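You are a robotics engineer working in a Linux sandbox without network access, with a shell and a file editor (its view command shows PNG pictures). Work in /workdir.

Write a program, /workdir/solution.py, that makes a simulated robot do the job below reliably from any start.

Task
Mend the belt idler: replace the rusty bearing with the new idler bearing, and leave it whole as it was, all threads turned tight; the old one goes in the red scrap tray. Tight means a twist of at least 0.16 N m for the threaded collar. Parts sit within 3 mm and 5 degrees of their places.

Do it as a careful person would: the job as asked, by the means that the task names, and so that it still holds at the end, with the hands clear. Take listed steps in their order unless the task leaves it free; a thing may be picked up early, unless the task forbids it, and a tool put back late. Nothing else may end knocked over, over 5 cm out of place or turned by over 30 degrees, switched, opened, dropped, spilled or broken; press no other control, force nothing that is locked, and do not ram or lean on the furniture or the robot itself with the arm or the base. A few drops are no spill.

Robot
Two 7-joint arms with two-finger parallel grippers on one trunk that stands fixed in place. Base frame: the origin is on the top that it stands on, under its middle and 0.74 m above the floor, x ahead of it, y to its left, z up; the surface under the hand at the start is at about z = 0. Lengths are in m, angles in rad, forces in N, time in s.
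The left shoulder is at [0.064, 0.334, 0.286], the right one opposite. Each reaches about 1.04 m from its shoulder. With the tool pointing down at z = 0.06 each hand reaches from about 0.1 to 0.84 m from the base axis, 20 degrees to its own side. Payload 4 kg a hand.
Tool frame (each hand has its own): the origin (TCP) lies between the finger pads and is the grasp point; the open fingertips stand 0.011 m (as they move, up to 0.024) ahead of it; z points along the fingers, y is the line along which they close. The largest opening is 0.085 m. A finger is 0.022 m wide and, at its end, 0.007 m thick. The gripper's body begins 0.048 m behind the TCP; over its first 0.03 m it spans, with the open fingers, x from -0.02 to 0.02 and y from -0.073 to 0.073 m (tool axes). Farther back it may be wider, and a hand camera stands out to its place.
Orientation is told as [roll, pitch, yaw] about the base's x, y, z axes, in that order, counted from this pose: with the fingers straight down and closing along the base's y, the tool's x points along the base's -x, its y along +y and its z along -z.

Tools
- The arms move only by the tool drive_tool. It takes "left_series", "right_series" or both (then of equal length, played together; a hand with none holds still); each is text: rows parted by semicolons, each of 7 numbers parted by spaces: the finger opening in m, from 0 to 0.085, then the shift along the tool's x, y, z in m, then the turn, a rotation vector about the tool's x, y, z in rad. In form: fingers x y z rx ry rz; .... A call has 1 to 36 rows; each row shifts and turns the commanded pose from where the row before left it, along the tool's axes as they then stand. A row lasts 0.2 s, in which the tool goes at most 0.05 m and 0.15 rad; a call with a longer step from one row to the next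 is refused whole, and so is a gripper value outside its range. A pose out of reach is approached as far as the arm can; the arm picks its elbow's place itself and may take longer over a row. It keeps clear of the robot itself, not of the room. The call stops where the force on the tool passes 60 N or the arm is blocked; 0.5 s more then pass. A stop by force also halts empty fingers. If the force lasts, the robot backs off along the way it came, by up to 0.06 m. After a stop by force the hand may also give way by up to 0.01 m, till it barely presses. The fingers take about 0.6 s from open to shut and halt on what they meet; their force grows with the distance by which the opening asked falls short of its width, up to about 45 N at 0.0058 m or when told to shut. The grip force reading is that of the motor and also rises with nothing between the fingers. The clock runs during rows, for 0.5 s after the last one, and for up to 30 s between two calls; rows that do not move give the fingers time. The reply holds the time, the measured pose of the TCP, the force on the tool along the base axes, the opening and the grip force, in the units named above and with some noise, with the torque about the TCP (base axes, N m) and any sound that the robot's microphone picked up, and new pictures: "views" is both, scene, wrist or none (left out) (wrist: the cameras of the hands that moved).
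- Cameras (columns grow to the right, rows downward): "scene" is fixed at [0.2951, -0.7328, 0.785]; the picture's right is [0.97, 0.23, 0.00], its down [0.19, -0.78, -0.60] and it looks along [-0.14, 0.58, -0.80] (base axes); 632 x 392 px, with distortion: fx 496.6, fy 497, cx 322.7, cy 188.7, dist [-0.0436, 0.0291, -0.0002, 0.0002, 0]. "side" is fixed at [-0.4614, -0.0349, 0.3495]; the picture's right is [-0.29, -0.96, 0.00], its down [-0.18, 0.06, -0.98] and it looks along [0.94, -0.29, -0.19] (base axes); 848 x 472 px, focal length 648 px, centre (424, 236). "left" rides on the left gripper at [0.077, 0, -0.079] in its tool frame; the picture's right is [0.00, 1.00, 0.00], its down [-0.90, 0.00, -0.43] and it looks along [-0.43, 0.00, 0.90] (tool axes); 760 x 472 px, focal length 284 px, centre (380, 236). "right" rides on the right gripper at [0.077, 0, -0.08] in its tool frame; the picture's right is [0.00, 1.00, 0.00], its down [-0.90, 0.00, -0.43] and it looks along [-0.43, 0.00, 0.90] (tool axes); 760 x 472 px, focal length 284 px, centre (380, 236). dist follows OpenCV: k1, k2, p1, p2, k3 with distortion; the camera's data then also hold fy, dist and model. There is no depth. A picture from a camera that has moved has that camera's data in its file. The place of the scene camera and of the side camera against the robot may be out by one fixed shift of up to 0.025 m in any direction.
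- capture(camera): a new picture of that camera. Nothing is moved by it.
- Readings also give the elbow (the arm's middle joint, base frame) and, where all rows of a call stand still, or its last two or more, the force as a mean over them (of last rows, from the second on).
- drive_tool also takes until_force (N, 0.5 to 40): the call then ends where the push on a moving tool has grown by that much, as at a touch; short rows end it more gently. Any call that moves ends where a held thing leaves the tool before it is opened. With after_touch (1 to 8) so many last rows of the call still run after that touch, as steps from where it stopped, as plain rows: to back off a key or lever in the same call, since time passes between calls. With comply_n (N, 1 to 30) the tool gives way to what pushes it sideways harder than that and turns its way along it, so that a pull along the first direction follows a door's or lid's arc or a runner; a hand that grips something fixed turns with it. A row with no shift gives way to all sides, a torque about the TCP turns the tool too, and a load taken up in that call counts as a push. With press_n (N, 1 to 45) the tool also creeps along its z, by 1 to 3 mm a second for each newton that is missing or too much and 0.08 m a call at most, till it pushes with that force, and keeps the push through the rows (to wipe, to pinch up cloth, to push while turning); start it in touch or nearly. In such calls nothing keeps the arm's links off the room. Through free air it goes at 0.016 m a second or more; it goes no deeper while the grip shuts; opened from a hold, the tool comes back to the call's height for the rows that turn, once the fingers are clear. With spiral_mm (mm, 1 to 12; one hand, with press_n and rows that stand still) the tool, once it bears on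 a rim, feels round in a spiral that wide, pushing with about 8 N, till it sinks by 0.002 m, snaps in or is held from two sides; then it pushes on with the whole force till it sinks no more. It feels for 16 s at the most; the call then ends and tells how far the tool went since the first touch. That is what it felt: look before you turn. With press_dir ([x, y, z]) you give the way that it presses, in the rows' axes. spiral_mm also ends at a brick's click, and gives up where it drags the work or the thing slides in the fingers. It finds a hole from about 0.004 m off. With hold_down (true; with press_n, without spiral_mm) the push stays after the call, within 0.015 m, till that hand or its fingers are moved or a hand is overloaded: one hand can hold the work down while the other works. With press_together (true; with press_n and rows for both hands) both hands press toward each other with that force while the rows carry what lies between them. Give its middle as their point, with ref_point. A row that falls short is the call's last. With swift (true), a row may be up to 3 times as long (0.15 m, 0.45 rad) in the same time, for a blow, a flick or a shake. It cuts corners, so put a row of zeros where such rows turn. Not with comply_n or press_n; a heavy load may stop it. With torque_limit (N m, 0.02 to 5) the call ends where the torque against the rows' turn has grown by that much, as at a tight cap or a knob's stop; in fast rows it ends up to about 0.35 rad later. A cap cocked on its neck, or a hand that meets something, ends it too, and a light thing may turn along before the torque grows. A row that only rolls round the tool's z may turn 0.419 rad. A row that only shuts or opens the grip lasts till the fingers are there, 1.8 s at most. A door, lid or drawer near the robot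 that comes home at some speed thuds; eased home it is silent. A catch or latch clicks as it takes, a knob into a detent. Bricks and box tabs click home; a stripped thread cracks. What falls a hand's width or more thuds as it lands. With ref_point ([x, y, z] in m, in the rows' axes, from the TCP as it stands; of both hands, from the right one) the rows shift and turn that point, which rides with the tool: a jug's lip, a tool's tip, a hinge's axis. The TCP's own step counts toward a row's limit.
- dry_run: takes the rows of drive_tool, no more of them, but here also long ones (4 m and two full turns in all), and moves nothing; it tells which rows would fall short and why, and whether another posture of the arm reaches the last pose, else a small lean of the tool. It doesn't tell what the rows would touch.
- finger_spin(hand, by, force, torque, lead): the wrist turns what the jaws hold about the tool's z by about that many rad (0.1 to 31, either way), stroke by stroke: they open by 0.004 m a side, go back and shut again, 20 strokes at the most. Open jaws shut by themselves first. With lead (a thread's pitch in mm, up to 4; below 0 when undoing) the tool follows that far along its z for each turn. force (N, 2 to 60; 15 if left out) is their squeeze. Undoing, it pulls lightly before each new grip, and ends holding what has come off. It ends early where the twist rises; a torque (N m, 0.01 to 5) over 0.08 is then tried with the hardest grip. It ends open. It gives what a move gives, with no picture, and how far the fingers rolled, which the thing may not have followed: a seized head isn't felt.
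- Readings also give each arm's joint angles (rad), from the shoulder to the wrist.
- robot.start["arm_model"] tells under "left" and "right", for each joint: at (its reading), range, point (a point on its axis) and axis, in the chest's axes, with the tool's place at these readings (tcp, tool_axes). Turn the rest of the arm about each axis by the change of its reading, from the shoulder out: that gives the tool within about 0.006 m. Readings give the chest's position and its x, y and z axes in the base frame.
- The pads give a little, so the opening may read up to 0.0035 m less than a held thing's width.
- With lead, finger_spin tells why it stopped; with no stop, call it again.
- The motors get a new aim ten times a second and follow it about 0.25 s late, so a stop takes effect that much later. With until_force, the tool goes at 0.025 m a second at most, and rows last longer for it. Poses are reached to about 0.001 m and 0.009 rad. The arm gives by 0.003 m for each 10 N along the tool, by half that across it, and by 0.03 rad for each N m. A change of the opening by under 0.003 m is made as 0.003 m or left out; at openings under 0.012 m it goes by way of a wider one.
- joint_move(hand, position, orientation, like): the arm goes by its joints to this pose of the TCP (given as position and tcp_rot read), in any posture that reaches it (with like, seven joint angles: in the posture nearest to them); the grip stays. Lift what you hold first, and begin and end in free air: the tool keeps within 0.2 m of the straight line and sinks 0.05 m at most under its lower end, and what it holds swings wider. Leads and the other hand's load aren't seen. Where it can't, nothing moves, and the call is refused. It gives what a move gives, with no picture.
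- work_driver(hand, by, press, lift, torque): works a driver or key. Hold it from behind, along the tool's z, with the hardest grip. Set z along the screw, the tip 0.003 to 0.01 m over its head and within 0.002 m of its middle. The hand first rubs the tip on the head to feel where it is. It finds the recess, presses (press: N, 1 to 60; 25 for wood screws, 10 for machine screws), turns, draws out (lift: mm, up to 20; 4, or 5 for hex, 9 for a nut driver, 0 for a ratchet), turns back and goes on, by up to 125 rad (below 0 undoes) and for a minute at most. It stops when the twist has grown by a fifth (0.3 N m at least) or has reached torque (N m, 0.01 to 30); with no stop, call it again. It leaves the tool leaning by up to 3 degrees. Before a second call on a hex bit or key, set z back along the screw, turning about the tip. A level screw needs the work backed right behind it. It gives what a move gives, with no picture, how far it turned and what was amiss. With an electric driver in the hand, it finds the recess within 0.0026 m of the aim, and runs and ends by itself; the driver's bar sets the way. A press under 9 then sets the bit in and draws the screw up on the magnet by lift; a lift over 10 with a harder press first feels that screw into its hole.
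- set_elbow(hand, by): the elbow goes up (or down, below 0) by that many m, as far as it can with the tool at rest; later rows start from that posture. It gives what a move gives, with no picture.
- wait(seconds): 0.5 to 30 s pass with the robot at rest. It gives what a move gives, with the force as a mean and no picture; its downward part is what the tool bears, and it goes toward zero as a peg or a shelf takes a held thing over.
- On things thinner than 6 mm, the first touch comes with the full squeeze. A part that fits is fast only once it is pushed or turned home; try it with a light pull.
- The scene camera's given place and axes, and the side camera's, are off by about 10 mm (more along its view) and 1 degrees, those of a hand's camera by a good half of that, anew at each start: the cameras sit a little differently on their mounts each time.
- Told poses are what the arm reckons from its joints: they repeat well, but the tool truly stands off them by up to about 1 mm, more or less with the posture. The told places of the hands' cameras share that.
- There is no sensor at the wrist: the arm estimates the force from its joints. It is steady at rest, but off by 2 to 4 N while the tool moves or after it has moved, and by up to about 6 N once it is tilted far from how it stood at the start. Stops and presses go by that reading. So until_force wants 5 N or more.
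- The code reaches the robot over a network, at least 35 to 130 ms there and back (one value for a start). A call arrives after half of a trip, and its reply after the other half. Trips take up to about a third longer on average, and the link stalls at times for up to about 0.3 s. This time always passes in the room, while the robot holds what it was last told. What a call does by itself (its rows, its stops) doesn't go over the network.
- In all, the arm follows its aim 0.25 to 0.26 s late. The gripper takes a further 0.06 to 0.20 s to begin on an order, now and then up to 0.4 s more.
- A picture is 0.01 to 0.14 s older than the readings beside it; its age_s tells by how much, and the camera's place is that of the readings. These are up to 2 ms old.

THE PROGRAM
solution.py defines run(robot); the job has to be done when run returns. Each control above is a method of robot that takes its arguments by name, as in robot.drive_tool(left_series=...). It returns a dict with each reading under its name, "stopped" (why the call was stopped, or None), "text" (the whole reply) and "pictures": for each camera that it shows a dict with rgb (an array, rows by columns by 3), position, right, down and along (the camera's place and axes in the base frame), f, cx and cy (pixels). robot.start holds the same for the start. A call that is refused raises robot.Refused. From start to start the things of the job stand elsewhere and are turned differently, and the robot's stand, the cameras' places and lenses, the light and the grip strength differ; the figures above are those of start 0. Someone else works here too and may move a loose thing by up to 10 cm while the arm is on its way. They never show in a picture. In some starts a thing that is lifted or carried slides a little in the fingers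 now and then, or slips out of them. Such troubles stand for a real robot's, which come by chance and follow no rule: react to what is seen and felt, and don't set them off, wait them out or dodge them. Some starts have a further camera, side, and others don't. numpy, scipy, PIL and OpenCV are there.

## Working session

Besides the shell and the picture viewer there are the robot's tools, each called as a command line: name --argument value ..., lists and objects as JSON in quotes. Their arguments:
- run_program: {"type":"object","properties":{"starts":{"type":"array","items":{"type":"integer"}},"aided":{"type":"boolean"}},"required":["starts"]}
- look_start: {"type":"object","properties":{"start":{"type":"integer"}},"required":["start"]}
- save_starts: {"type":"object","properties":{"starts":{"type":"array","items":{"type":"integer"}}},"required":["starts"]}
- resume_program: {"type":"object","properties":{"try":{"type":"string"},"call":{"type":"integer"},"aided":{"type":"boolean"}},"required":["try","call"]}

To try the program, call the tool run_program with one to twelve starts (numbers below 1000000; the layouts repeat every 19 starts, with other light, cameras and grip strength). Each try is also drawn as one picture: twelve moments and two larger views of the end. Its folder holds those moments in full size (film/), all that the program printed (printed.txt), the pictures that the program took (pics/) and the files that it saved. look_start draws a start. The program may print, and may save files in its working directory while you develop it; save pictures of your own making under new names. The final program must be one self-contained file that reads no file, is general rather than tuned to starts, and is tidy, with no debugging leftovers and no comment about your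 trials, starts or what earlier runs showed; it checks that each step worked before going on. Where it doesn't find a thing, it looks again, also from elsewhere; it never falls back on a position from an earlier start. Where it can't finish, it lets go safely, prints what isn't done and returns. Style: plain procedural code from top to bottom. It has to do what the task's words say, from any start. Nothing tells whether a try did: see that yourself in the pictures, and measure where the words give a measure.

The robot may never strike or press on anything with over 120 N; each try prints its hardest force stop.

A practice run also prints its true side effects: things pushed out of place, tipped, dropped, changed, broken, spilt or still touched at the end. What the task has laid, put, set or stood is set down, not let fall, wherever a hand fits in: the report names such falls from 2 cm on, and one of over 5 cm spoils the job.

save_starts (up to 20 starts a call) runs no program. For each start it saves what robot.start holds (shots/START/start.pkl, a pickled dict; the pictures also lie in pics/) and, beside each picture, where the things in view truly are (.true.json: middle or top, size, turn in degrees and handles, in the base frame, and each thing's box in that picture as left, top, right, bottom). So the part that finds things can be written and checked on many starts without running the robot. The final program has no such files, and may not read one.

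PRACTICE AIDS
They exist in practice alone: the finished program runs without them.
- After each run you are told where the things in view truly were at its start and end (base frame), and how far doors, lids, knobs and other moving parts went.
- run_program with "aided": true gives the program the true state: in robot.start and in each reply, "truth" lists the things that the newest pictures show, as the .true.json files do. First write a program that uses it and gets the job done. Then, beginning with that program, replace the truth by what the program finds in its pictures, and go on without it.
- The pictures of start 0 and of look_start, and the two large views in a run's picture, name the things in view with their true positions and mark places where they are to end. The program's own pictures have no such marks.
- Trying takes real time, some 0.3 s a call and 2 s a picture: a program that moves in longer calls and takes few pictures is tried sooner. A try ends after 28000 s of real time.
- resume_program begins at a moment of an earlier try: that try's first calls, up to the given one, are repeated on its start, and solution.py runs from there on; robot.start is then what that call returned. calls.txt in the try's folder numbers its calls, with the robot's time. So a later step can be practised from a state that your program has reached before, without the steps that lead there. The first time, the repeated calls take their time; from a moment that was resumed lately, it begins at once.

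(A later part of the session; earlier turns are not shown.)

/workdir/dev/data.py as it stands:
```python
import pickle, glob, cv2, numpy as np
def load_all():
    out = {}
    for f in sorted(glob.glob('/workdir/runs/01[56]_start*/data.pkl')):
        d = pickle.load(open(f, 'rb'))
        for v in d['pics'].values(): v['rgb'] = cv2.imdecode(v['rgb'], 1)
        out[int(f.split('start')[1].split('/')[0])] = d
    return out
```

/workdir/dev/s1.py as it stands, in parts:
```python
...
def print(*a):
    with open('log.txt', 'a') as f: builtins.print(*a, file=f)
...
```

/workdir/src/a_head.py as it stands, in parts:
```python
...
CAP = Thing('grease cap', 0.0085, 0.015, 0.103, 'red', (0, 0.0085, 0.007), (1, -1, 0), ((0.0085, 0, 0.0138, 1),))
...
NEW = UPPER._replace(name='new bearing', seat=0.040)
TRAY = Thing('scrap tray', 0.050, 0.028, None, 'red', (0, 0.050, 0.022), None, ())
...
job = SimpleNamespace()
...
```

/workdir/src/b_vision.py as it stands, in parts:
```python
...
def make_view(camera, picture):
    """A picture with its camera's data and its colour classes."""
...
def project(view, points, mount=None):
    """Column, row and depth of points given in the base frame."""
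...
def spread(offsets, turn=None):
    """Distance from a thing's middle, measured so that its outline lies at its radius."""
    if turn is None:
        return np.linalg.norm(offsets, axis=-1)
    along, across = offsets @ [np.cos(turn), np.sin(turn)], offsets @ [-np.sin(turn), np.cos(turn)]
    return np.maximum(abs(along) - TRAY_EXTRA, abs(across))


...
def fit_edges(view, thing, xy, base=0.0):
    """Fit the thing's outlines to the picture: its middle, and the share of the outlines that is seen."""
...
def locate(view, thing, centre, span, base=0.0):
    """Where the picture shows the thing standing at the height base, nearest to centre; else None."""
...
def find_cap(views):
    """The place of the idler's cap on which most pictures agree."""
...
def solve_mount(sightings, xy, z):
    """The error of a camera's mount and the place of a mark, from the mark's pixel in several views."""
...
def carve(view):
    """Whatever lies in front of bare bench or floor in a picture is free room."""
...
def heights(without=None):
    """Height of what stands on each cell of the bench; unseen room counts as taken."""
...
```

View /workdir/start0/pics/000_scene.png

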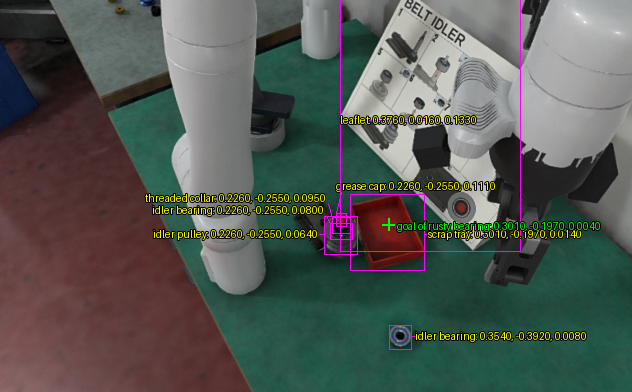

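```bash
cd /workdir && cat dev/base.py | head -80; cat dev/cam.py dev/mont.py; ls runs/007_start10 runs/015_start19; nproc; free -g
```

```text
import numpy as np, cv2, json, pickle
from scipy.spatial.transform import Rotation as Rot
from PIL import Image
R0 = np.diag([-1., 1., -1.])
S = {}
def rot_of(rpy): return Rot.from_euler('xyz', rpy).as_matrix() @ R0
def rpy_of(R): return Rot.from_matrix(R @ R0.T).as_euler('xyz')
def pose(r, h): return np.array(r[h+'_position'], float), rot_of(r[h+'_tcp_rot'])
def init(robot):
    S['r'] = robot.start
    S['robot'] = robot
    S['cmd'] = {h: pose(robot.start, h) for h in ('left', 'right')}
    S['open'] = {h: min(0.085, robot.start[h+'_opening']) for h in ('left', 'right')}
def rows_to(p0, Ra, p1, Rb, op, step=0.04, astep=0.14):
    rv = Rot.from_matrix(Ra.T @ Rb).as_rotvec()
    n = max(1, int(np.ceil(max(np.linalg.norm(p1-p0)/step, np.linalg.norm(rv)/astep))))
    rows = []
    for i in range(n):
        Ri = Ra @ Rot.from_rotvec(rv*i/n).as_matrix()
        rows.append([op, *(Ri.T @ (p1-p0)/n), *(rv/n)])
    return rows
def txt(rows): return '; '.join(' '.join('%.6f' % v for v in r) for r in rows)
def go(h, p, R=None, op=None, step=0.04, astep=0.14, quiet=False, **kw):
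    p0, Ra = pose(S['r'], h)
    if R is None: R = Ra
    if op is None: op = S['open'][h]
    S['open'][h] = op
    rows = rows_to(p0, Ra, np.array(p, float), R, op, step, astep)
    while rows:
        r = S['robot'].drive_tool(**{h+'_series': txt(rows[:36])}, **kw)
        rows = rows[36:]
        S['r'] = r
        if r['stopped']: break
    if not quiet: show(r, h, 'go %s' % np.round(p, 4))
    return r
def show(r, h, tag=''):
    print(tag, 't', r['clock'], 'p', r[h+'_position'], 'rot', r[h+'_tcp_rot'], 'F', r[h+'_wrist_force'], 'T', r[h+'_wrist_torque'], 'op', r[h+'_opening'], r[h+'_gripper_force'], 'q', r[h+'_joint angles'], 'stop', r['stopped'])
def grip(h, op, n=1):
    S['open'][h] = op
    r = S['robot'].drive_tool(**{h+'_series': txt([[op,0,0,0,0,0,0]]*n)})
    S['r'] = r
    show(r, h, 'grip %.4f' % op)
    return r
def snap(cam, name):
    r = S['robot'].capture(camera=cam)
    pic = r['pictures'][cam]
    Image.fromarray(pic['rgb']).save(name + '.png')
    pickle.dump({k: v for k, v in r.items()}, open(name + '.pkl', 'wb'))
    return r
def truth(r=None):
    r = r or S['r']
    for t in r.get('truth', []):
        if t['name'] not in ('leaflet', 'red scrap tray', 'scrap tray'):
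            print('     ', t['name'], t.get('centre'), t['size'], t['yaw'], t.get('tilt'))
def show(r, h, tag=''):
    print(tag, 't', r['clock'], 'p', r[h+'_position'], 'rot', r[h+'_tcp_rot'], 'F', r[h+'_wrist_force'], 'T', r[h+'_wrist_torque'], 'op', r[h+'_opening'], r[h+'_gripper_force'], 'stop', r['stopped'], [l for l in r['text'].split('\n') if not l.startswith(('left', 'right', 'chest', 'clock'))])
def rel(h, rows, tag=None, **kw):
    """rows: list of (dx,dy,dz[,rz]) in tool axes"""
    rr = [[S['open'][h], r[0], r[1], r[2], 0, 0, r[3] if len(r) > 3 else 0] for r in rows]
    r = S['robot'].drive_tool(**{h+'_series': txt(rr)}, **kw); S['r'] = r
    if tag is not None: brief(r, h, tag)
    return r
def brief(r, h, tag):
    p, R = pose(r, h)
    ex = [l for l in r['text'].split('\n') if not l.startswith(('left', 'right', 'chest', 'clock', 'stops so far', 'stopped'))]
    print('%-10s t%.1f' % (tag, r['clock']), np.round(p*1000, 1), np.round(r[h+'_tcp_rot'], 3), 'Ft', np.round(R.T @ np.array(r[h+'_wrist_force']), 1), 'Tz', r[h+'_wrist_torque'][2], 'op', r[h+'_opening'], r[h+'_gripper_force'], (r['stopped'] or '')[:110], ex or '')
def show(r, h, tag=''): brief(r, h, tag[:4])
def tr(name, r=None):
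    r = r or S['r']
    print('      ', [(t['centre'], t['tilt']) for t in r.get('truth', []) if name in t['name']])
import numpy as np, cv2, pickle
def load(f):
    d = pickle.load(open(f, 'rb')); return list(d['pictures'].values())[0]
def proj(c, P):
    P = np.asarray(P, float) - c['position']
    x, y, z = P @ c['right'], P @ c['down'], P @ c['along']
    return np.stack([c['cx'] + c['f']*x/z, c['cy'] + c['f']*y/z], -1)
def circ(x, y, z, r, n=90):
    a = np.linspace(0, 2*np.pi, n, endpoint=False)
    return np.stack([x + r*np.cos(a), y + r*np.sin(a), np.full(n, z)], 1)
def zoom(c, box, k, curves=()):
    l, t, r, b = box
    im = cv2.resize(c['rgb'][t:b, l:r], None, fx=k, fy=k, interpolation=cv2.INTER_CUBIC)
    for uv in curves:
        for u, v in uv: cv2.circle(im, (int((u-l)*k), int((v-t)*k)), 1, (255, 255, 0), -1)
    return im
def rect_plane(c, O, U, V, w, h, res=0.0005):
    # picture of the plane O + u U + v V (u in w, v in h), top row = max v
    u = np.arange(w[0], w[1], res); v = np.arange(h[1], h[0], -res)
    P = np.array(O) + u[None,:,None]*np.array(U) + v[:,None,None]*np.array(V)
    uv = proj(c, P).astype(np.float32) - .5
    im = cv2.remap(c['rgb'], uv[...,0], uv[...,1], cv2.INTER_CUBIC)
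    im = (255*(im/255.)**0.6).astype(np.uint8)
    for k in range(-40, 41):
        x = int(round((k*0.02-w[0])/res)); y = int(round((h[1]-k*0.02)/res))
        col = (255,0,0) if k == 0 else (255,255,0) if k%5==0 else (0,255,255)
        if 0 <= x < im.shape[1]: im[::4, x] = col
        if 0 <= y < im.shape[0]: im[y, ::4] = col
    return im
import sys
from PIL import Image
# usage: mont.py out cols scale crop(l,t,r,b or -) files...
out, cols, scale, crop = sys.argv[1], int(sys.argv[2]), float(sys.argv[3]), sys.argv[4]
ims = [Image.open(f).convert('RGB') for f in sys.argv[5:]]
if crop != '-': ims = [im.crop(tuple(int(v) for v in crop.split(','))) for im in ims]
ims = [im.resize((int(im.width*scale), int(im.height*scale)), Image.LANCZOS) for im in ims]
W = max(i.width for i in ims); H = max(i.height for i in ims)
M = Image.new('RGB', (W*cols, H*((len(ims)+cols-1)//cols)))
for i, im in enumerate(ims): M.paste(im, ((i % cols)*W, (i//cols)*H))
M.save(out)
runs/007_start10:
bare.pkl
bare.png
bare2.pkl
bare2.png
brg_0.pkl
brg_0.png
brg_1.pkl
brg_1.png
brg_2.pkl
brg_2.png
calls.txt
col_2.pkl
col_2.png
film
film.png
pics
printed.txt
pul_0.pkl
pul_0.png
pul_1.pkl
pul_1.png
pul_2.pkl
pul_2.png
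rus_0.pkl
rus_0.png
rus_1.pkl
rus_1.png
rus_2.pkl
rus_2.png
solution.py
spa_0.pkl
spa_0.png
spa_1.pkl
spa_1.png
spa_2.pkl
spa_2.png
tray.pkl
tray.png

runs/015_start19:
calls.txt
data.pkl
film
film.png
pics
printed.txt
solution.py
2
               total        used        free      shared  buff/cache   available
Mem:               3           0           3           0           0           3
Swap:              0           0           0
```

```bash
cd /workdir && cat > dev/t2.py <<'EOF'
import sys; sys.path.insert(0,'/workdir/dev')
exec(open('/workdir/src/a_head.py').read()+open('/workdir/src/b_vision.py').read())
from data import *
import time
D=load_all()
for s,d in D.items():
    job.mount={}; job.at={}
    t0=time.time()
    cap=np.array(d['truth']['grease cap']['centre'])[:2]
    V={k:make_view(p['hand'],p) for k,p in d['pics'].items() if k!='start_side'}
    xy=find_cap([v for k,v in V.items() if k.startswith(('sv','start_sc'))])
    out='%d %s cap %.0f'%(s,d['main'][0],1000*spread(xy-cap))
    h=d['main']; views=[]
    for k in ['cal%d'%i for i in range(7)]:
        if k not in V: out+=' -'; continue
        p=locate(V[k],CAP,xy,0.05 if len(views)<2 else 0.02,CAP.seat)
        if p is None: out+=' X'; continue
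        views.append((V[k],np.array(project(V[k],np.append(p,0.117))[:2])))
        m,xy,miss=solve_mount(views,xy,0.117)
        job.mount[h]=m
        out+=' %.1f'%(1000*spread(xy-cap))
    for it in range(2):
        views=[(v,np.array(project(v,np.append(fit_edges(v,CAP,xy,CAP.seat)[0],0.117))[:2])) for v,_ in views]
        m,xy,miss=solve_mount(views,xy,0.117); job.mount[h]=m
    out+=' => %s miss %.1f m %s'%(np.round(1000*(xy-cap),1),miss,np.round(m*1000).astype(int))
    for name,th in (('idler bearing',NEW),('scrap tray',TRAY)):
        if name not in d['truth']: continue
        t=np.array(d['truth'][name]['centre'])[:2]
        for k in (name+'0',name+'1'):
            if k in V:
                p=locate(V[k],th,t,0.06)
                out+=' %s %s'%(name[0],None if p is None else np.round(1000*(p[:2]-t),1))
                if p is not None and th is TRAY: out+='(%.0f/%.0f)'%(np.degrees(p[2]),d['truth'][name]['yaw']%180)
    print(out,'t%.1f'%(time.time()-t0))
EOF
python3 dev/t2.py
```

```text
19 l cap 7 4.9 0.8 0.9 0.6 0.5 0.4 0.4 => [-0.2  0.4] miss 0.4 m [ 5 -2  2 -1  1  0] i [-0.5  0.2] s [0. 3.](120/118) t1.9
20 r cap 2 2.1 1.0 0.8 0.6 0.8 0.9 0.9 => [-0.  -0.9] miss 0.3 m [ 0  2 -9  4  5  2] i [ 0.3 -0.2] s [0. 0.](90/90) t1.7
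21 r cap 5 0.8 0.7 0.7 0.6 0.7 0.7 0.7 => [ 0.5 -0.5] miss 0.4 m [ 1 -1 -1 -2  1  0] i [ 0.2 -0.6] s [ 0. -3.](110/110) t1.6
22 r cap 4 2.1 2.9 2.3 1.9 1.8 1.7 1.8 => [-1.5 -1. ] miss 0.5 m [  0   5  -4   8 -11  -6] i [-1.3 -1.4] s [-3. -3.](90/90) t1.6
23 l cap 3 2.8 0.5 0.6 0.9 0.7 0.7 0.7 => [ 0.7 -0.1] miss 0.6 m [-2  0  7 -2  0  0] i [ 0.9 -0. ] i [1.3 0. ] s None t1.5
24 l cap 8 2.1 0.9 0.7 0.7 0.6 0.6 0.6 => [-0.6 -0.1] miss 0.2 m [-1  0  3 -4  3  1] i [-0.2 -0.6] s None t1.5
25 l cap 4 5.1 0.4 0.3 0.2 0.1 0.1 0.0 => [-0. -0.] miss 0.3 m [-5 -2 -4  4  3  2] i [-0.2  0.3] s [0. 0.](130/134) t1.6
26 l cap 5 8.6 0.6 0.4 0.1 0.2 0.2 0.3 => [0.2 0.1] miss 0.3 m [  5   4   4 -10  -4  -2] i [ 1.7 -2.5] i [ 1.5 -2.6] s [0. 0.](140/138) t1.4
27 r cap 5 6.6 1.0 1.1 0.5 0.5 0.4 0.4 => [-0.3 -0.2] miss 0.5 m [-5  6  5  2  8  4] i [ 0.  -0.2] s [0. 0.](20/20) t1.6
28 r cap 5 13.6 1.1 1.7 1.4 1.5 1.4 1.4 => [-0.8 -1. ] miss 0.4 m [ 5  9  9 -5 11  4] i [-0.  -0.4] s [ 0. -3.](160/163) t1.6
29 r cap 11 13.6 1.0 0.8 1.0 1.1 1.0 1.1 => [ 1.1 -0.2] miss 0.2 m [-10   4   5  -1  -5  -1] i [ 1.2 -0.3] i [1.2 0. ] s [0. 0.](90/95) t1.6
30 l cap 13 9.4 1.1 1.3 0.9 0.8 0.7 0.8 => [-0.5 -0.5] miss 0.4 m [10 -1 -1 -2  0 -1] i [-0.2 -1.8] s None t1.5
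31 l cap 7 3.4 1.0 1.2 0.8 0.8 0.9 0.9 => [-0.8  0. ] miss 0.5 m [  3   6  -7   4 -11  -6] i [-0.8  0.3] s [0. 0.](50/55) t1.6
32 r cap 3 8.3 0.3 0.5 0.6 0.8 0.8 0.8 => [0.6 0.5] miss 0.4 m [-6  5 -4  3 -2  0] i [0.4 0.6] s [0. 0.](100/100) t1.5
33 l cap 8 6.4 0.3 0.6 0.5 0.4 0.4 0.4 => [0.3 0.1] miss 0.3 m [ 3 -5  4  1  2  0] i [ 0.9 -0.3] i [ 0.8 -0.2] s None t1.4
34 l cap 14 3.0 1.1 1.2 0.8 0.8 0.8 0.8 => [-0.8  0.1] miss 0.3 m [ 0  3 -1 -1 -1  0] i [-0.2 -0.1] s [0. 3.](140/135) t1.5
35 r cap 5 4.3 1.5 1.6 1.2 1.1 1.1 1.0 => [-1.   0.3] miss 0.5 m [ 1 -1  3  3  7  3] i [-1.2  0.9] s [0. 0.](100/100) t1.7
36 r cap 10 3.6 2.1 1.6 1.6 1.4 1.3 1.4 => [-0.4 -1.3] miss 0.7 m [ 2  6 -2  4  1  1] i [-0.1 -1.4] s [-3. -3.](100/97) t1.6
37 l cap 18 7.0 0.8 0.6 0.3 0.2 0.2 0.2 => [0.2 0. ] miss 0.2 m [ 2  7 -2  2  6  3] i [-0.3 -0.5] s [0. 3.](90/90) t1.6
```

```bash
cd /workdir && cat > dev/t3.py <<'EOF'
import sys; sys.path.insert(0,'/workdir/dev')
exec(open('/workdir/src/a_head.py').read()+open('/workdir/src/b_vision.py').read())
from data import *
import time
D=load_all()
def cal(d,V):
    xy=find_cap([v for k,v in V.items() if k.startswith(('sv','start_sc'))])
    h=d['main']; views=[]
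    for k in ['cal%d'%i for i in range(7)]:
        if k not in V: continue
        p=locate(V[k],CAP,xy,0.05 if len(views)<2 else 0.02,CAP.seat)
        views.append((V[k],np.array(project(V[k],np.append(p,0.117))[:2])))
        m,xy,miss=solve_mount(views,xy,0.117)
        job.mount[h]=m
    return xy
if __name__=='__main__':
  for s,d in D.items():
    job.mount={}; job.at={}
    V={k:make_view(p['hand'],p) for k,p in d['pics'].items() if k!='start_side'}
    xy=cal(d,V)
    out='%d %s'%(s,d['main'][0])
    t0=time.time()
    for name,th in (('idler bearing',NEW),('scrap tray',TRAY)):
        t=np.array(d['truth'][name]['centre'])[:2]
        out+='\n    '+name[0]+':'
        for k,v in V.items():
            if k.startswith(('idler','scrap')): continue
            p=locate(v,th,xy,0.4)
            if p is not None: out+=' %s %.0f'%(k.replace('start_','').replace('_left','l').replace('_right','r'),1000*spread(p[:2]-t))
    print(out,'t%.1f'%(time.time()-t0))
EOF
python3 dev/t3.py
```

```text
19 l
    i: scene 16 right 10 left 2 sv1r 6 cal1 1 cal2 1 cal4 1 cal5 2 cal6 2
    s: scene 37 right 4 left 1 sv0l 13 sv0r 10 sv1r 7 cal0 2 cal1 2 cal2 1 cal3 2 cal4 4 cal5 4 cal6 4 t6.0
20 r
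    i: right 2 sv0r 3 sv0l 3 sv1l 1 cal0 0 cal1 1 cal2 1 cal3 1 cal4 1 cal5 1 cal6 0
    s: scene 29 sv0r 3 sv1r 2 sv0l 13 sv1l 6 cal0 2 cal1 4 cal6 2 t5.9
21 r
    i: scene 16 sv0r 2 sv1r 2 sv0l 7 sv1l 4 cal0 1 cal1 1 cal2 1 cal4 1 cal5 2 cal6 1
    s: scene 17 sv0r 3 sv1r 1 sv0l 14 sv1l 6 cal0 9 cal1 11 cal6 6 t6.2
22 r
    i: scene 40 sv1r 2 sv0l 4 sv1l 5 cal0 4 cal1 4 cal2 4 cal3 4 cal4 4 cal5 4 cal6 4
    s: scene 61 sv0r 2 sv1r 2 sv0l 13 sv1l 3 cal0 15 cal1 9 cal6 18 t6.4
23 l
    i: scene 30 right 6 left 1 sv0l 1 sv0r 4 sv1r 4 cal0 1 cal2 2 cal4 1 cal5 1 cal6 2
    s: scene 28 right 3 cal1 8 cal2 16 cal5 3 cal6 5 t6.4
24 l
    i: scene 10 sv0r 7 cal0 1 cal1 3 cal2 3 cal3 2 cal4 2 cal5 2 cal6 2
    s: scene 32 right 7 sv1r 24 cal1 11 cal2 23 cal5 25 cal6 12 t6.5
25 l
    i: scene 21 sv1l 2 sv0r 3 sv1r 9 cal0 1 cal1 0 cal2 0 cal3 1 cal4 0 cal5 0 cal6 0
    s: scene 18 right 5 left 2 sv0l 1 sv0r 4 sv1r 5 cal0 2 cal1 1 cal2 4 cal4 3 cal5 6 cal6 1 t6.9
26 l
    i: scene 29 right 3 left 5 sv0l 8 sv1r 6 cal0 3 cal2 5 cal4 6 cal5 9 cal6 7
    s: scene 35 right 7 sv1r 5 cal0 2 cal1 5 cal4 2 cal5 8 cal6 4 t6.7
27 r
    i: right 3 left 4 sv0r 3 sv0l 2 sv1l 3 cal0 1 cal1 4 cal2 4 cal3 2 cal4 2 cal5 3 cal6 1
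    s: scene 26 right 1 left 26 sv0r 1 sv1r 1 sv0l 13 cal0 10 cal1 17 cal2 1 cal3 4 cal4 1 cal6 7 t7.3
28 r
    i: scene 39 sv1r 4 sv1l 7 cal0 5 cal1 3 cal3 5 cal4 6 cal5 4 cal6 4
    s: scene 47 right 3 left 22 sv0r 3 sv1r 0 sv0l 9 cal0 4 cal1 15 cal2 15 t6.9
29 r
    i: scene 12 right 1 sv0r 1 sv0l 6 sv1l 9 cal0 2 cal1 2 cal2 3 cal3 2 cal5 2
    s: scene 19 right 3 sv0r 6 sv1r 3 sv0l 0 cal0 9 cal2 11 cal3 11 cal4 12 t7.2
30 l
    i: right 10 left 3 sv0l 6 sv0r 8 sv1r 14 cal0 2 cal1 2 cal2 2 cal3 2 cal4 2 cal5 2 cal6 2
    s: scene 31 right 11 left 9 sv1r 9 cal1 6 cal2 15 cal4 7 cal5 18 cal6 10 t7.0
31 l
    i: scene 17 sv1l 3 sv0r 6 sv1r 8 cal0 1 cal1 1 cal2 2 cal3 2 cal4 2 cal5 2 cal6 1
    s: scene 21 right 5 left 3 sv0l 7 sv0r 5 sv1r 7 cal0 1 cal1 3 cal2 4 cal3 4 cal4 4 cal5 4 cal6 4 t7.4
32 r
    i: scene 31 right 0 sv0r 0 sv1r 2 sv1l 5 cal2 1 cal4 1 cal5 1 cal6 1
    s: scene 28 right 2 left 7 sv0r 1 sv1r 2 sv0l 19 cal0 12 cal3 1 cal4 15 t7.2
33 l
    i: scene 14 right 4 left 1 sv0l 1 sv0r 3 sv1r 4 cal0 1 cal1 2 cal2 2 cal3 2 cal4 2 cal5 2 cal6 2
    s: right 3 cal1 11 cal5 15 cal6 9 t6.3
34 l
    i: sv0r 13 sv1r 13 cal0 0 cal1 0 cal2 0 cal3 0
    s: right 11 cal1 11 cal5 23 cal6 7 t6.0
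35 r
    i: scene 31 sv1r 3 sv1l 6 cal0 2 cal1 2 cal2 2 cal3 2 cal4 2 cal5 1 cal6 1
    s: scene 45 right 1 left 8 sv0r 2 sv1r 2 sv0l 8 cal0 2 cal1 7 cal2 5 cal3 4 cal4 9 cal6 4 t6.4
36 r
    i: scene 11 sv0r 2 sv1r 1 sv0l 10 sv1l 10 cal0 2 cal1 2 cal2 2 cal3 2 cal5 2 cal6 3
    s: scene 3 right 2 left 17 sv0r 2 sv1r 1 sv0l 16 cal0 7 cal1 22 cal4 10 t6.5
37 l
    i: sv1l 1 sv0r 8 sv1r 6 cal0 1 cal1 1 cal2 1 cal3 1 cal4 1 cal5 1 cal6 1
    s: scene 29 sv0l 3 sv1l 3 sv0r 15 sv1r 14 cal0 2 cal1 2 cal6 2 t6.8
```

```bash
cd /workdir && cat > dev/t4.py <<'EOF'
import sys; sys.path.insert(0,'/workdir/dev')
from t3 import *
import t3
from PIL import Image
def draw(top,bench,extra=()):
    im=cv2.applyColorMap((np.clip(top/0.28,0,1)**.5*255).astype(np.uint8),cv2.COLORMAP_JET)[...,::-1].copy()
    im[top==0]=(90,90,90); im[(top==0)&bench]=(255,255,255)
    for xy,c in extra:
        i,j=np.round((xy[:2]-GRID[0,0])/CELL).astype(int); cv2.circle(im,(j,i),2,c,-1)
    return im[::-1,::-1][20:230,30:370]
ims=[]
for s in map(int,sys.argv[1:]):
    d=D[s]
    job.mount={}; job.at={}
    V={k:make_view(p['hand'],p) for k,p in d['pics'].items() if k!='start_side'}
    job.axis=cal(d,V)
    job.free=np.zeros((len(LEVELS),*GRID.shape[:2]),bool); job.bench=job.free[:1].copy()
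    t0=time.time()
    for k,v in V.items():
        if not k.startswith(('idler','scrap')): carve(v)
    t1=time.time()
    tr=d['truth']
    job.at={NEW:np.array(tr['idler bearing']['centre'][:2]),TRAY:np.array([*tr['scrap tray']['centre'][:2],np.radians(tr['scrap tray']['yaw'])])}
    job.on_shaft=[RUSTY,SPACER,PULLEY,UPPER,COLLAR,CAP]
    top=heights()
    print(s,'carve %.1f heights %.2f'%(t1-t0,time.time()-t1))
    ims.append(draw(top,job.bench[0],[(job.axis,(255,0,255)),(job.at[NEW],(0,0,0))]))
while len(ims)%3: ims.append(ims[0]*0)
M=np.vstack([np.hstack(ims[i:i+3]) for i in range(0,len(ims),3)])
Image.fromarray(cv2.resize(M,None,fx=1.5,fy=1.5,interpolation=cv2.INTER_NEAREST)).save('view/map.png')
EOF
python3 dev/t4.py 19 20 21 22 23 24 25 26 27
```

```text
19 carve 2.0 heights 0.03
20 carve 2.1 heights 0.03
21 carve 2.1 heights 0.02
22 carve 2.0 heights 0.03
23 carve 2.0 heights 0.03
24 carve 2.2 heights 0.02
25 carve 2.4 heights 0.02
26 carve 3.9 heights 0.02
27 carve 3.3 heights 0.02
```

View /workdir/view/map.png

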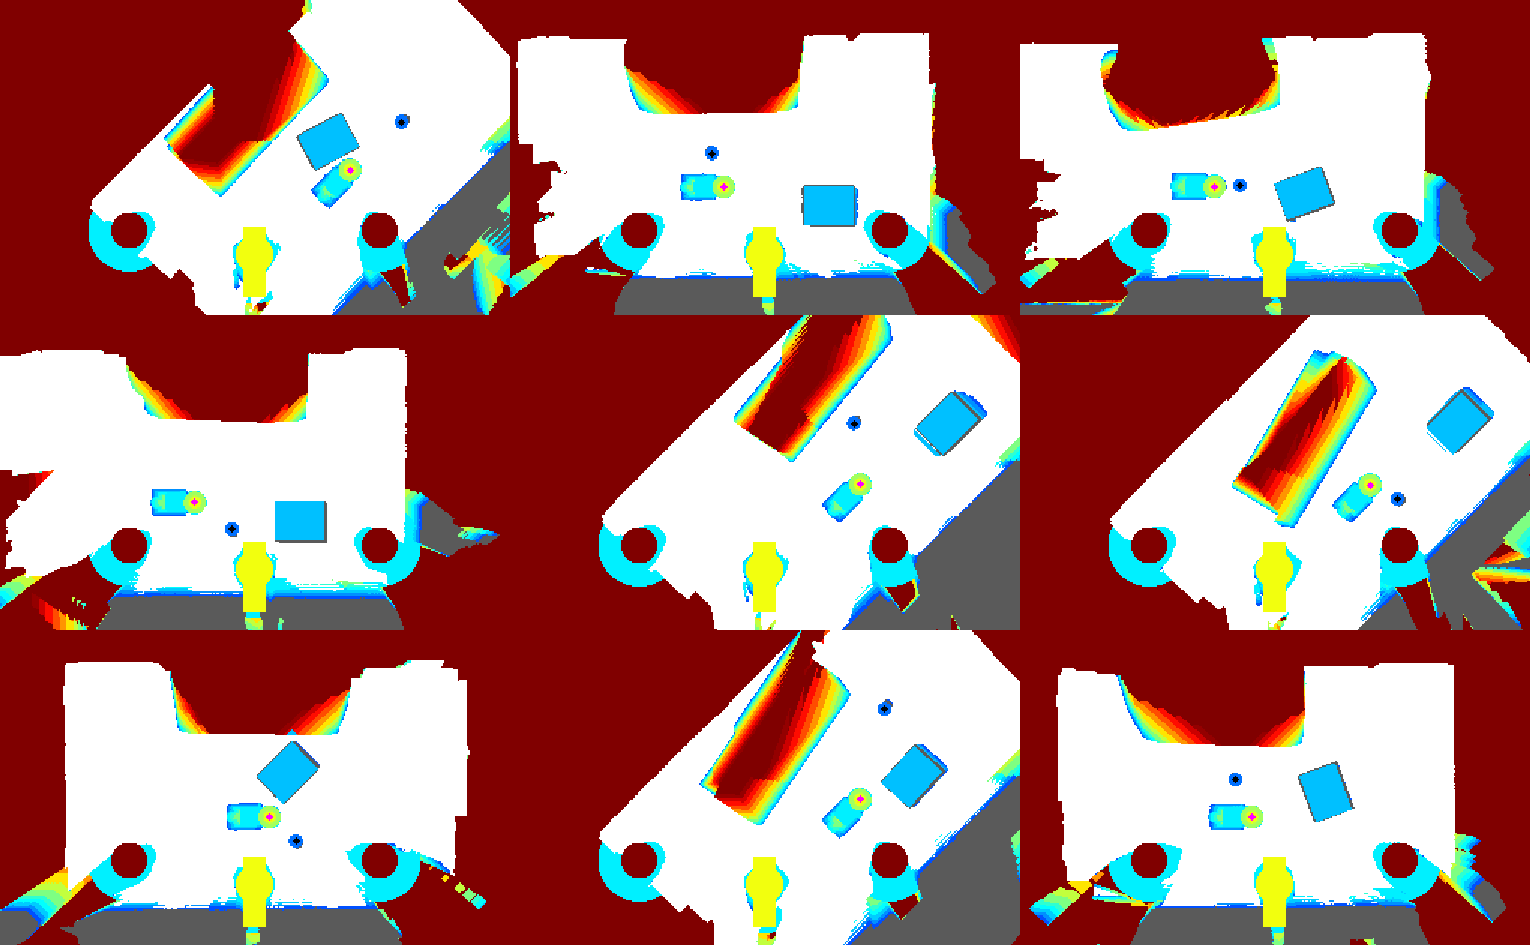

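```bash
cd /workdir && cat dev/e9.py | tail -45; echo ------; cut -c1-190 runs/012_start10/printed.txt | head -70
```

```text
def pick(h,R,xy,z,op):
    go(h,[*xy,0.10],R,op=op,quiet=True)
    go(h,[*xy,z+0.02],R,quiet=True)
    go(h,[*xy,z],R,quiet=True)
    grip(h,0)
def tc():
    print('       ', [(t['centre'], t['yaw'], t['tilt']) for t in S['r'].get('truth', []) if 'collar' in t['name']])
def run(robot):
    init(robot)
    h='right'
    R=rot_of([0,0,1.2])
    X,Y=0.1808,0.060
    grip(h,0.075)
    go(h,[X,Y,0.14],R,quiet=True)
    go(h,[X,Y,0.125],R,op=0.018,quiet=True)
    rel(h,[(0,0,0.002)]*14,'topb',until_force=25); tr('idler bearing')
    go(h,[X,Y,0.15],R,quiet=True)
    go(h,[0.33,0.121,0.15],R,quiet=True)
    for k in range(3):
        pick(h,R,[0.3305,0.121],0.0255,0.045)
        r=go(h,[0.33,0.121,0.155],R); tc()
        if r[h+'_opening']>0.025: break
    r=go(h,[X,Y,0.155],R)
    if r[h+'_opening']<0.025: return
    R=rot_of([0,0,1.7])
    go(h,[X,Y,0.147],R,quiet=True)
    go(h,[X,Y,0.142],R)
    rel(h,[(0,0,0.002)]*16,'collar',until_force=7); tc()
    rel(h,[(0,0,0.002)],'pre'); tc()
    for i in range(14):
        r=rel(h,[(0,0,0,0.4)]*8,'turn%d'%i,torque_limit=0.35); tc()
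        if r['stopped']: break
        z=r[h+'_position'][2]
        S['open'][h]=0.04
        rel(h,[(0,0,0)]+[(0,0,0,-0.4)]*8,'back')
        S['open'][h]=0
        rel(h,[(0,0,0)],'shut')
    snap(h,'c0')
------
grip       t395.6 [180.6  60.4  72.3] [ 0.    -0.002  1.199] Ft [ 0.6  1.  -0.2] Tz -0.01 op 0.0751 0.0  
topb       t401.2 [180.6  60.1 112.7] [-0.003  0.     1.206] Ft [-0.2  0.7 -1. ] Tz -0.25 op 0.0177 0.0 stopped in row 13 (right hand): the force on the tool changed by as much as was asked;
       [([0.18, 0.06, 0.08], 0)]
grip       t407.9 [330.7 120.7  25.8] [-0.002 -0.002  1.199] Ft [-0.3  0.3 -0.4] Tz -0.24 op 0.0291 43.6  
go [       t409.5 [331.2 121.2 155.7] [0.009 0.    1.197] Ft [0.1 1.3 0.8] Tz -0.07 op 0.0291 43.3  
        [([0.33, 0.121, 0.137], 125.0, 1)]
go [       t411.1 [181.   59.7 154.4] [-0.002  0.002  1.197] Ft [-1.3  0.4  0.7] Tz -0.19 op 0.0291 44.7  
go [       t413.2 [181.1  60.2 141.7] [-0.005 -0.002  1.7  ] Ft [-0.3  0.8  0.6] Tz -0.18 op 0.0291 43.7  
collar     t416.6 [180.6  60.2 120. ] [-0.005  0.     1.702] Ft [-1.6  0.2 -0.1] Tz -0.11 op 0.0291 44.4 stopped in row 14 (right hand): the force on the tool changed by as much as was asked
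        [([0.18, 0.06, 0.101], 153.0, 0)]
pre        t417.4 [180.6  60.2 120. ] [-0.005  0.     1.702] Ft [-0.5  0.4 -4.8] Tz -0.11 op 0.0291 44.1  
        [([0.18, 0.06, 0.101], 153.0, 0)]
turn0      t420.1 [180.4  59.8 119.2] [-0.002  0.003 -1.504] Ft [-2.8 -2.  -3.5] Tz -0.17 op 0.0291 43.7  
        [([0.18, 0.06, 0.101], -31.0, 0)]
back       t423.6 [182.2  61.4 118.1] [-0.002 -0.007  1.696] Ft [-0.5  0.4  0.6] Tz -0.2 op 0.0403 0.0  
shut       t424.8 [180.6  60.4 118.5] [-0.003 -0.005  1.7  ] Ft [ 0.2  1.9 -0.6] Tz -0.2 op 0.0296 44.0  
turn1      t427.5 [180.4  59.5 117.7] [-1.000e-03  0.000e+00 -1.504e+00] Ft [-3.6 -0.   0.1] Tz -0.22 op 0.0296 44.1  
        [([0.18, 0.06, 0.1], 146.0, 0)]
back       t431.4 [181.3  60.3 118. ] [-0.005 -0.005  1.701] Ft [-1.6  1.2  0.3] Tz -0.11 op 0.04 0.1  
shut       t432.4 [180.5  60.3 117.8] [-0.004 -0.004  1.701] Ft [-1.3  2.3 -0.1] Tz 0.07 op 0.0299 44.4  
turn2      t435.1 [180.3  59.9 117. ] [ 0.002  0.    -1.504] Ft [-3.7  2.2 -0.5] Tz -0.13 op 0.0296 44.1  
        [([0.18, 0.06, 0.099], -37.0, 0)]
back       t439.1 [180.3  60.  118.2] [-0.002 -0.004  1.7  ] Ft [-1.9  0.8  0.2] Tz -0.1 op 0.0403 0.0  
shut       t440.1 [180.5  60.  118.3] [-0.002 -0.004  1.7  ] Ft [-2.1  0.1  0.1] Tz -0.15 op 0.0299 43.5  
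turn3      t443.8 [180.2  59.9 117.4] [ 0.     0.003 -1.499] Ft [-0.2 -0.4 -0.6] Tz -0.21 op 0.0299 44.2  
        [([0.18, 0.06, 0.098], 140.0, 0)]
back       t447.1 [181.   60.6 118. ] [ 0.    -0.003  1.7  ] Ft [0.5 1.6 0.9] Tz -0.28 op 0.0403 0.1  
shut       t448.3 [180.4  59.7 117.9] [-0.002 -0.002  1.7  ] Ft [ 1.  -0.2 -0. ] Tz -0.14 op 0.0299 44.1  
turn4      t451.0 [180.5  60.2 117.1] [ 0.002  0.005 -1.506] Ft [-0.   3.3  1. ] Tz -0.1 op 0.0299 43.8  
        [([0.18, 0.06, 0.098], -44.0, 0)]
back       t454.4 [180.7  60.1 118.1] [ 0.    -0.004  1.705] Ft [-1.5 -1.2  0.6] Tz -0.32 op 0.0403 0.1  
shut       t455.5 [180.7  60.1 118.1] [ 0.    -0.003  1.701] Ft [-1.1 -1.4  0.6] Tz -0.3 op 0.0296 44.2  
turn5      t460.1 [180.5  60.  117.1] [ 1.000e-03  5.000e-03 -1.499e+00] Ft [-1.4 -0.8  3.7] Tz -0.22 op 0.0296 43.8  
        [([0.18, 0.06, 0.097], 132.0, 0)]
back       t463.9 [180.5  59.7 117.5] [-0.004 -0.005  1.697] Ft [ 0.3  0.1 -0. ] Tz -0.16 op 0.0403 0.0  
shut       t465.1 [180.8  59.7 117.6] [-0.004 -0.005  1.697] Ft [-0.2 -0.9 -0.6] Tz -0.08 op 0.0296 43.3  
turn6      t467.8 [180.5  60.3 116.8] [ 0.002  0.003 -1.504] Ft [-1.1  3.7 -0.1] Tz -0.11 op 0.0296 43.9  
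        [([0.18, 0.06, 0.096], -51.0, 0)]
back       t471.0 [181.1  60.1 117.8] [ 0.    -0.004  1.7  ] Ft [-1.5  0.3 -0.7] Tz -0.25 op 0.0403 0.0  
shut       t472.0 [180.7  60.  117.7] [ 0.    -0.004  1.7  ] Ft [-0.4  1.5 -0.1] Tz -0.19 op 0.0296 43.5  
turn7      t474.8 [180.3  59.9 118. ] [ 0.002 -0.002 -1.164] Ft [-2.7  0.8 -2.1] Tz -0.35 op 0.0296 44.1 stopped in row 8 (right hand): the torque grew by the amount asked; the commanded pos
        [([0.18, 0.06, 0.095], 165.0, 0)]
```

```bash
cd /workdir && cat dev/e10.py | tail -40; echo ------; cut -c1-190 runs/013_start10/printed.txt | head -60
```

```text
def pick(h,R,xy,z,op):
    go(h,[*xy,0.10],R,op=op,quiet=True)
    go(h,[*xy,z+0.02],R,quiet=True)
    go(h,[*xy,z],R,quiet=True)
    grip(h,0)
def tc():
    print('       ', [(t['centre'], t['yaw'], t['tilt']) for t in S['r'].get('truth', []) if 'collar' in t['name']])
def run(robot):
    init(robot)
    h='right'
    S['open'][h]=0
    R=rot_of([0,0,1.2])
    X,Y=0.1808,0.060
    for i in range(14):
        r=rel(h,[(0,0,0,0.03),(0,0,0),(0,0,0)],'tw%d'%i); tc()
    grip(h,0.04); tc()
    go(h,[X,Y,0.15],None,quiet=True)
    go(h,[0.259,0.141,0.15],rot_of([0,0,0]),quiet=True)
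    go(h,[0.259,0.141,0.15],R,quiet=True)
    for k in range(3):
        pick(h,R,[0.2595,0.141],0.0255,0.03)
        r=go(h,[0.259,0.141,0.15],R); tr('cap')
        if r[h+'_opening']>0.012: break
    go(h,[X,Y,0.15],R,quiet=True)
    go(h,[X,Y,0.145],R,quiet=True)
    snap(h,'k0')
    go(h,[X,Y,0.141],R)
    rel(h,[(0,0,0.002)]*10,'cap',until_force=6); tr('cap')
    for i in range(7):
        rel(h,[(0,0,0.002)],'cap%d'%i); tr('cap')
    grip(h,0.03); tr('cap')
    go(h,[X,Y,0.15],R,op=0.03,quiet=True)
    snap(h,'k1')
    grip(h,0.0)
    rel(h,[(0,0,0.002)]*10,'captop',until_force=10); tr('cap')
    go(h,[X,Y,0.2],R,quiet=True)
------
tw0        t475.9 [180.2  60.  117.9] [ 0.002  0.003 -1.18 ] Ft [-1.7  0.9 -3.1] Tz 0.06 op 0.0296 44.3  
        [([0.18, 0.06, 0.095], 165.0, 0)]
tw1        t477.1 [180.2  60.1 117.9] [ 0.002  0.004 -1.21 ] Ft [-1.3  0.9 -2.3] Tz 0.03 op 0.0296 44.0  
        [([0.18, 0.06, 0.095], 164.0, 0)]
tw2        t478.3 [180.1  60.2 117.9] [ 0.003  0.003 -1.237] Ft [-0.3  1.1 -3.9] Tz 0.06 op 0.0296 43.8  
        [([0.18, 0.06, 0.095], 163.0, 0)]
tw3        t479.4 [180.1  60.2 117.9] [ 0.003  0.003 -1.265] Ft [-0.6 -0.1 -2.7] Tz -0.01 op 0.0296 43.3  
        [([0.18, 0.06, 0.095], 162.0, 0)]
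tw4        t480.6 [180.2  60.3 117.8] [-0.002  0.002 -1.299] Ft [ 0.3  0.1 -3. ] Tz -0.01 op 0.0296 43.7  
        [([0.18, 0.06, 0.095], 160.0, 0)]
tw5        t481.8 [180.2  60.3 117.8] [-0.002  0.002 -1.325] Ft [-1.7 -0.  -3.7] Tz 0.16 op 0.0296 43.7  
        [([0.18, 0.06, 0.095], 159.0, 0)]
tw6        t483.0 [180.2  60.3 117.8] [ 0.000e+00  1.000e-03 -1.356e+00] Ft [-1.2  0.8 -2.8] Tz 0.05 op 0.0296 43.3  
        [([0.18, 0.06, 0.095], 157.0, 0)]
tw7        t484.2 [180.2  60.3 117.8] [ 0.000e+00  1.000e-03 -1.388e+00] Ft [ 0.  -0.1  1.5] Tz 0.1 op 0.0296 43.5  
        [([0.18, 0.06, 0.095], 155.0, 0)]
tw8        t485.3 [180.2  60.3 117.8] [ 0.     0.002 -1.414] Ft [0.1 0.3 0.6] Tz 0.08 op 0.0296 44.0  
        [([0.18, 0.06, 0.095], 154.0, 0)]
tw9        t486.5 [180.2  60.3 117.8] [ 0.     0.002 -1.445] Ft [-0.  1.  1.] Tz -0.04 op 0.0296 44.0  
        [([0.18, 0.06, 0.095], 152.0, 0)]
tw10       t487.7 [180.2  60.4 117.8] [ 0.     0.002 -1.473] Ft [0.5 0.2 0.5] Tz 0.23 op 0.0291 43.5  
        [([0.18, 0.06, 0.095], 152.0, 0)]
tw11       t488.9 [180.3  60.6 117.9] [ 0.     0.003 -1.499] Ft [-0.2  0.1  0.7] Tz 0.33 op 0.0296 43.6  
        [([0.18, 0.06, 0.095], 152.0, 0)]
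tw12       t490.0 [180.3  60.7 117.9] [ 0.     0.004 -1.53 ] Ft [-0.1  0.1 -0.3] Tz 0.26 op 0.0296 43.9  
        [([0.18, 0.06, 0.095], 152.0, 0)]
tw13       t491.2 [180.3  60.8 117.9] [ 0.     0.004 -1.564] Ft [ 0.2 -0.5 -0.6] Tz 0.29 op 0.0296 43.9  
        [([0.18, 0.06, 0.095], 152.0, 0)]
grip       t492.2 [180.3  60.7 117.8] [ 0.     0.004 -1.572] Ft [-0.  -0.9 -0.1] Tz -0.08 op 0.0408 0.1  
        [([0.18, 0.06, 0.095], 152.0, 0)]
grip       t503.1 [259.3 141.5  26.7] [ 0.    -0.007  1.197] Ft [-1.5  0.5  0.4] Tz -0.26 op 0.0169 43.6  
go [       t504.4 [259.1 141.3 149.6] [0.002 0.    1.206] Ft [-0.3  0.5  2. ] Tz -0.21 op 0.0169 43.5  
       [([0.258, 0.141, 0.13], 0)]
go [       t507.4 [181.2  60.2 140.4] [ 0.    -0.002  1.206] Ft [-0.3  0.2 -0.6] Tz -0.05 op 0.0169 43.5  
cap        t509.1 [180.9  60.8 136.2] [ 0.    -0.002  1.206] Ft [-0.7  0.4 -0.3] Tz -0.27 op 0.0169 44.0 stopped in row 5 (right hand): the force on the tool changed by as much as was asked;
       [([0.18, 0.06, 0.117], 0)]
cap0       t509.8 [180.9  60.6 134.4] [ 0.    -0.002  1.206] Ft [-0.   0.2  1.3] Tz -0.2 op 0.0169 43.9  
       [([0.18, 0.06, 0.115], 0)]
cap1       t510.6 [180.8  60.9 132.1] [ 0.    -0.002  1.206] Ft [-0.2 -0.2  1.1] Tz -0.16 op 0.0169 44.1  
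       [([0.18, 0.06, 0.113], 0)]
cap2       t511.4 [180.6  60.5 130.9] [ 0.    -0.002  1.206] Ft [ 0.3 -0.7 -0.6] Tz -0.21 op 0.0169 43.2  
       [([0.18, 0.06, 0.112], 0)]
cap3       t512.1 [180.6  60.6 130.8] [ 0.    -0.003  1.206] Ft [ 0.9 -0.9 -3.9] Tz -0.22 op 0.0169 43.9  
       [([0.18, 0.06, 0.112], 0)]
cap4       t512.9 [180.6  60.6 130.7] [ 0.    -0.003  1.206] Ft [ 2.3 -1.2 -8.4] Tz -0.23 op 0.0169 43.9  
       [([0.18, 0.06, 0.112], 0)]
cap5       t513.7 [180.6  60.6 130.6] [-0.002 -0.003  1.206] Ft [  3.6  -1.4 -12.6] Tz -0.2 op 0.0169 43.9  
       [([0.18, 0.06, 0.111], 0)]
cap6       t514.5 [180.6  60.4 129.6] [-0.002 -0.003  1.206] Ft [  3.9  -1.  -15.8] Tz -0.19 op 0.0169 44.0  ['heard: snap']
       [([0.18, 0.06, 0.111], 0)]
grip       t515.9 [180.7  60.4 129.5] [-0.002 -0.002  1.204] Ft [-1.  -0.3 -0.2] Tz -0.21 op 0.0299 0.1  
       [([0.18, 0.06, 0.111], 0)]
grip       t518.1 [180.9  60.4 143.1] [0.002 0.005 1.197] Ft [-1.2  1.2  0.2] Tz -0.05 op 0.0 35.4  
captop     t519.5 [181.1  60.8 142.2] [0.002 0.005 1.197] Ft [-0.6 -0.3 -1.5] Tz -0.13 op 0.0 34.4 stopped in row 4 (right hand): the force on the tool changed by as much as was asked; the c
       [([0.18, 0.06, 0.111], 0)]
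```

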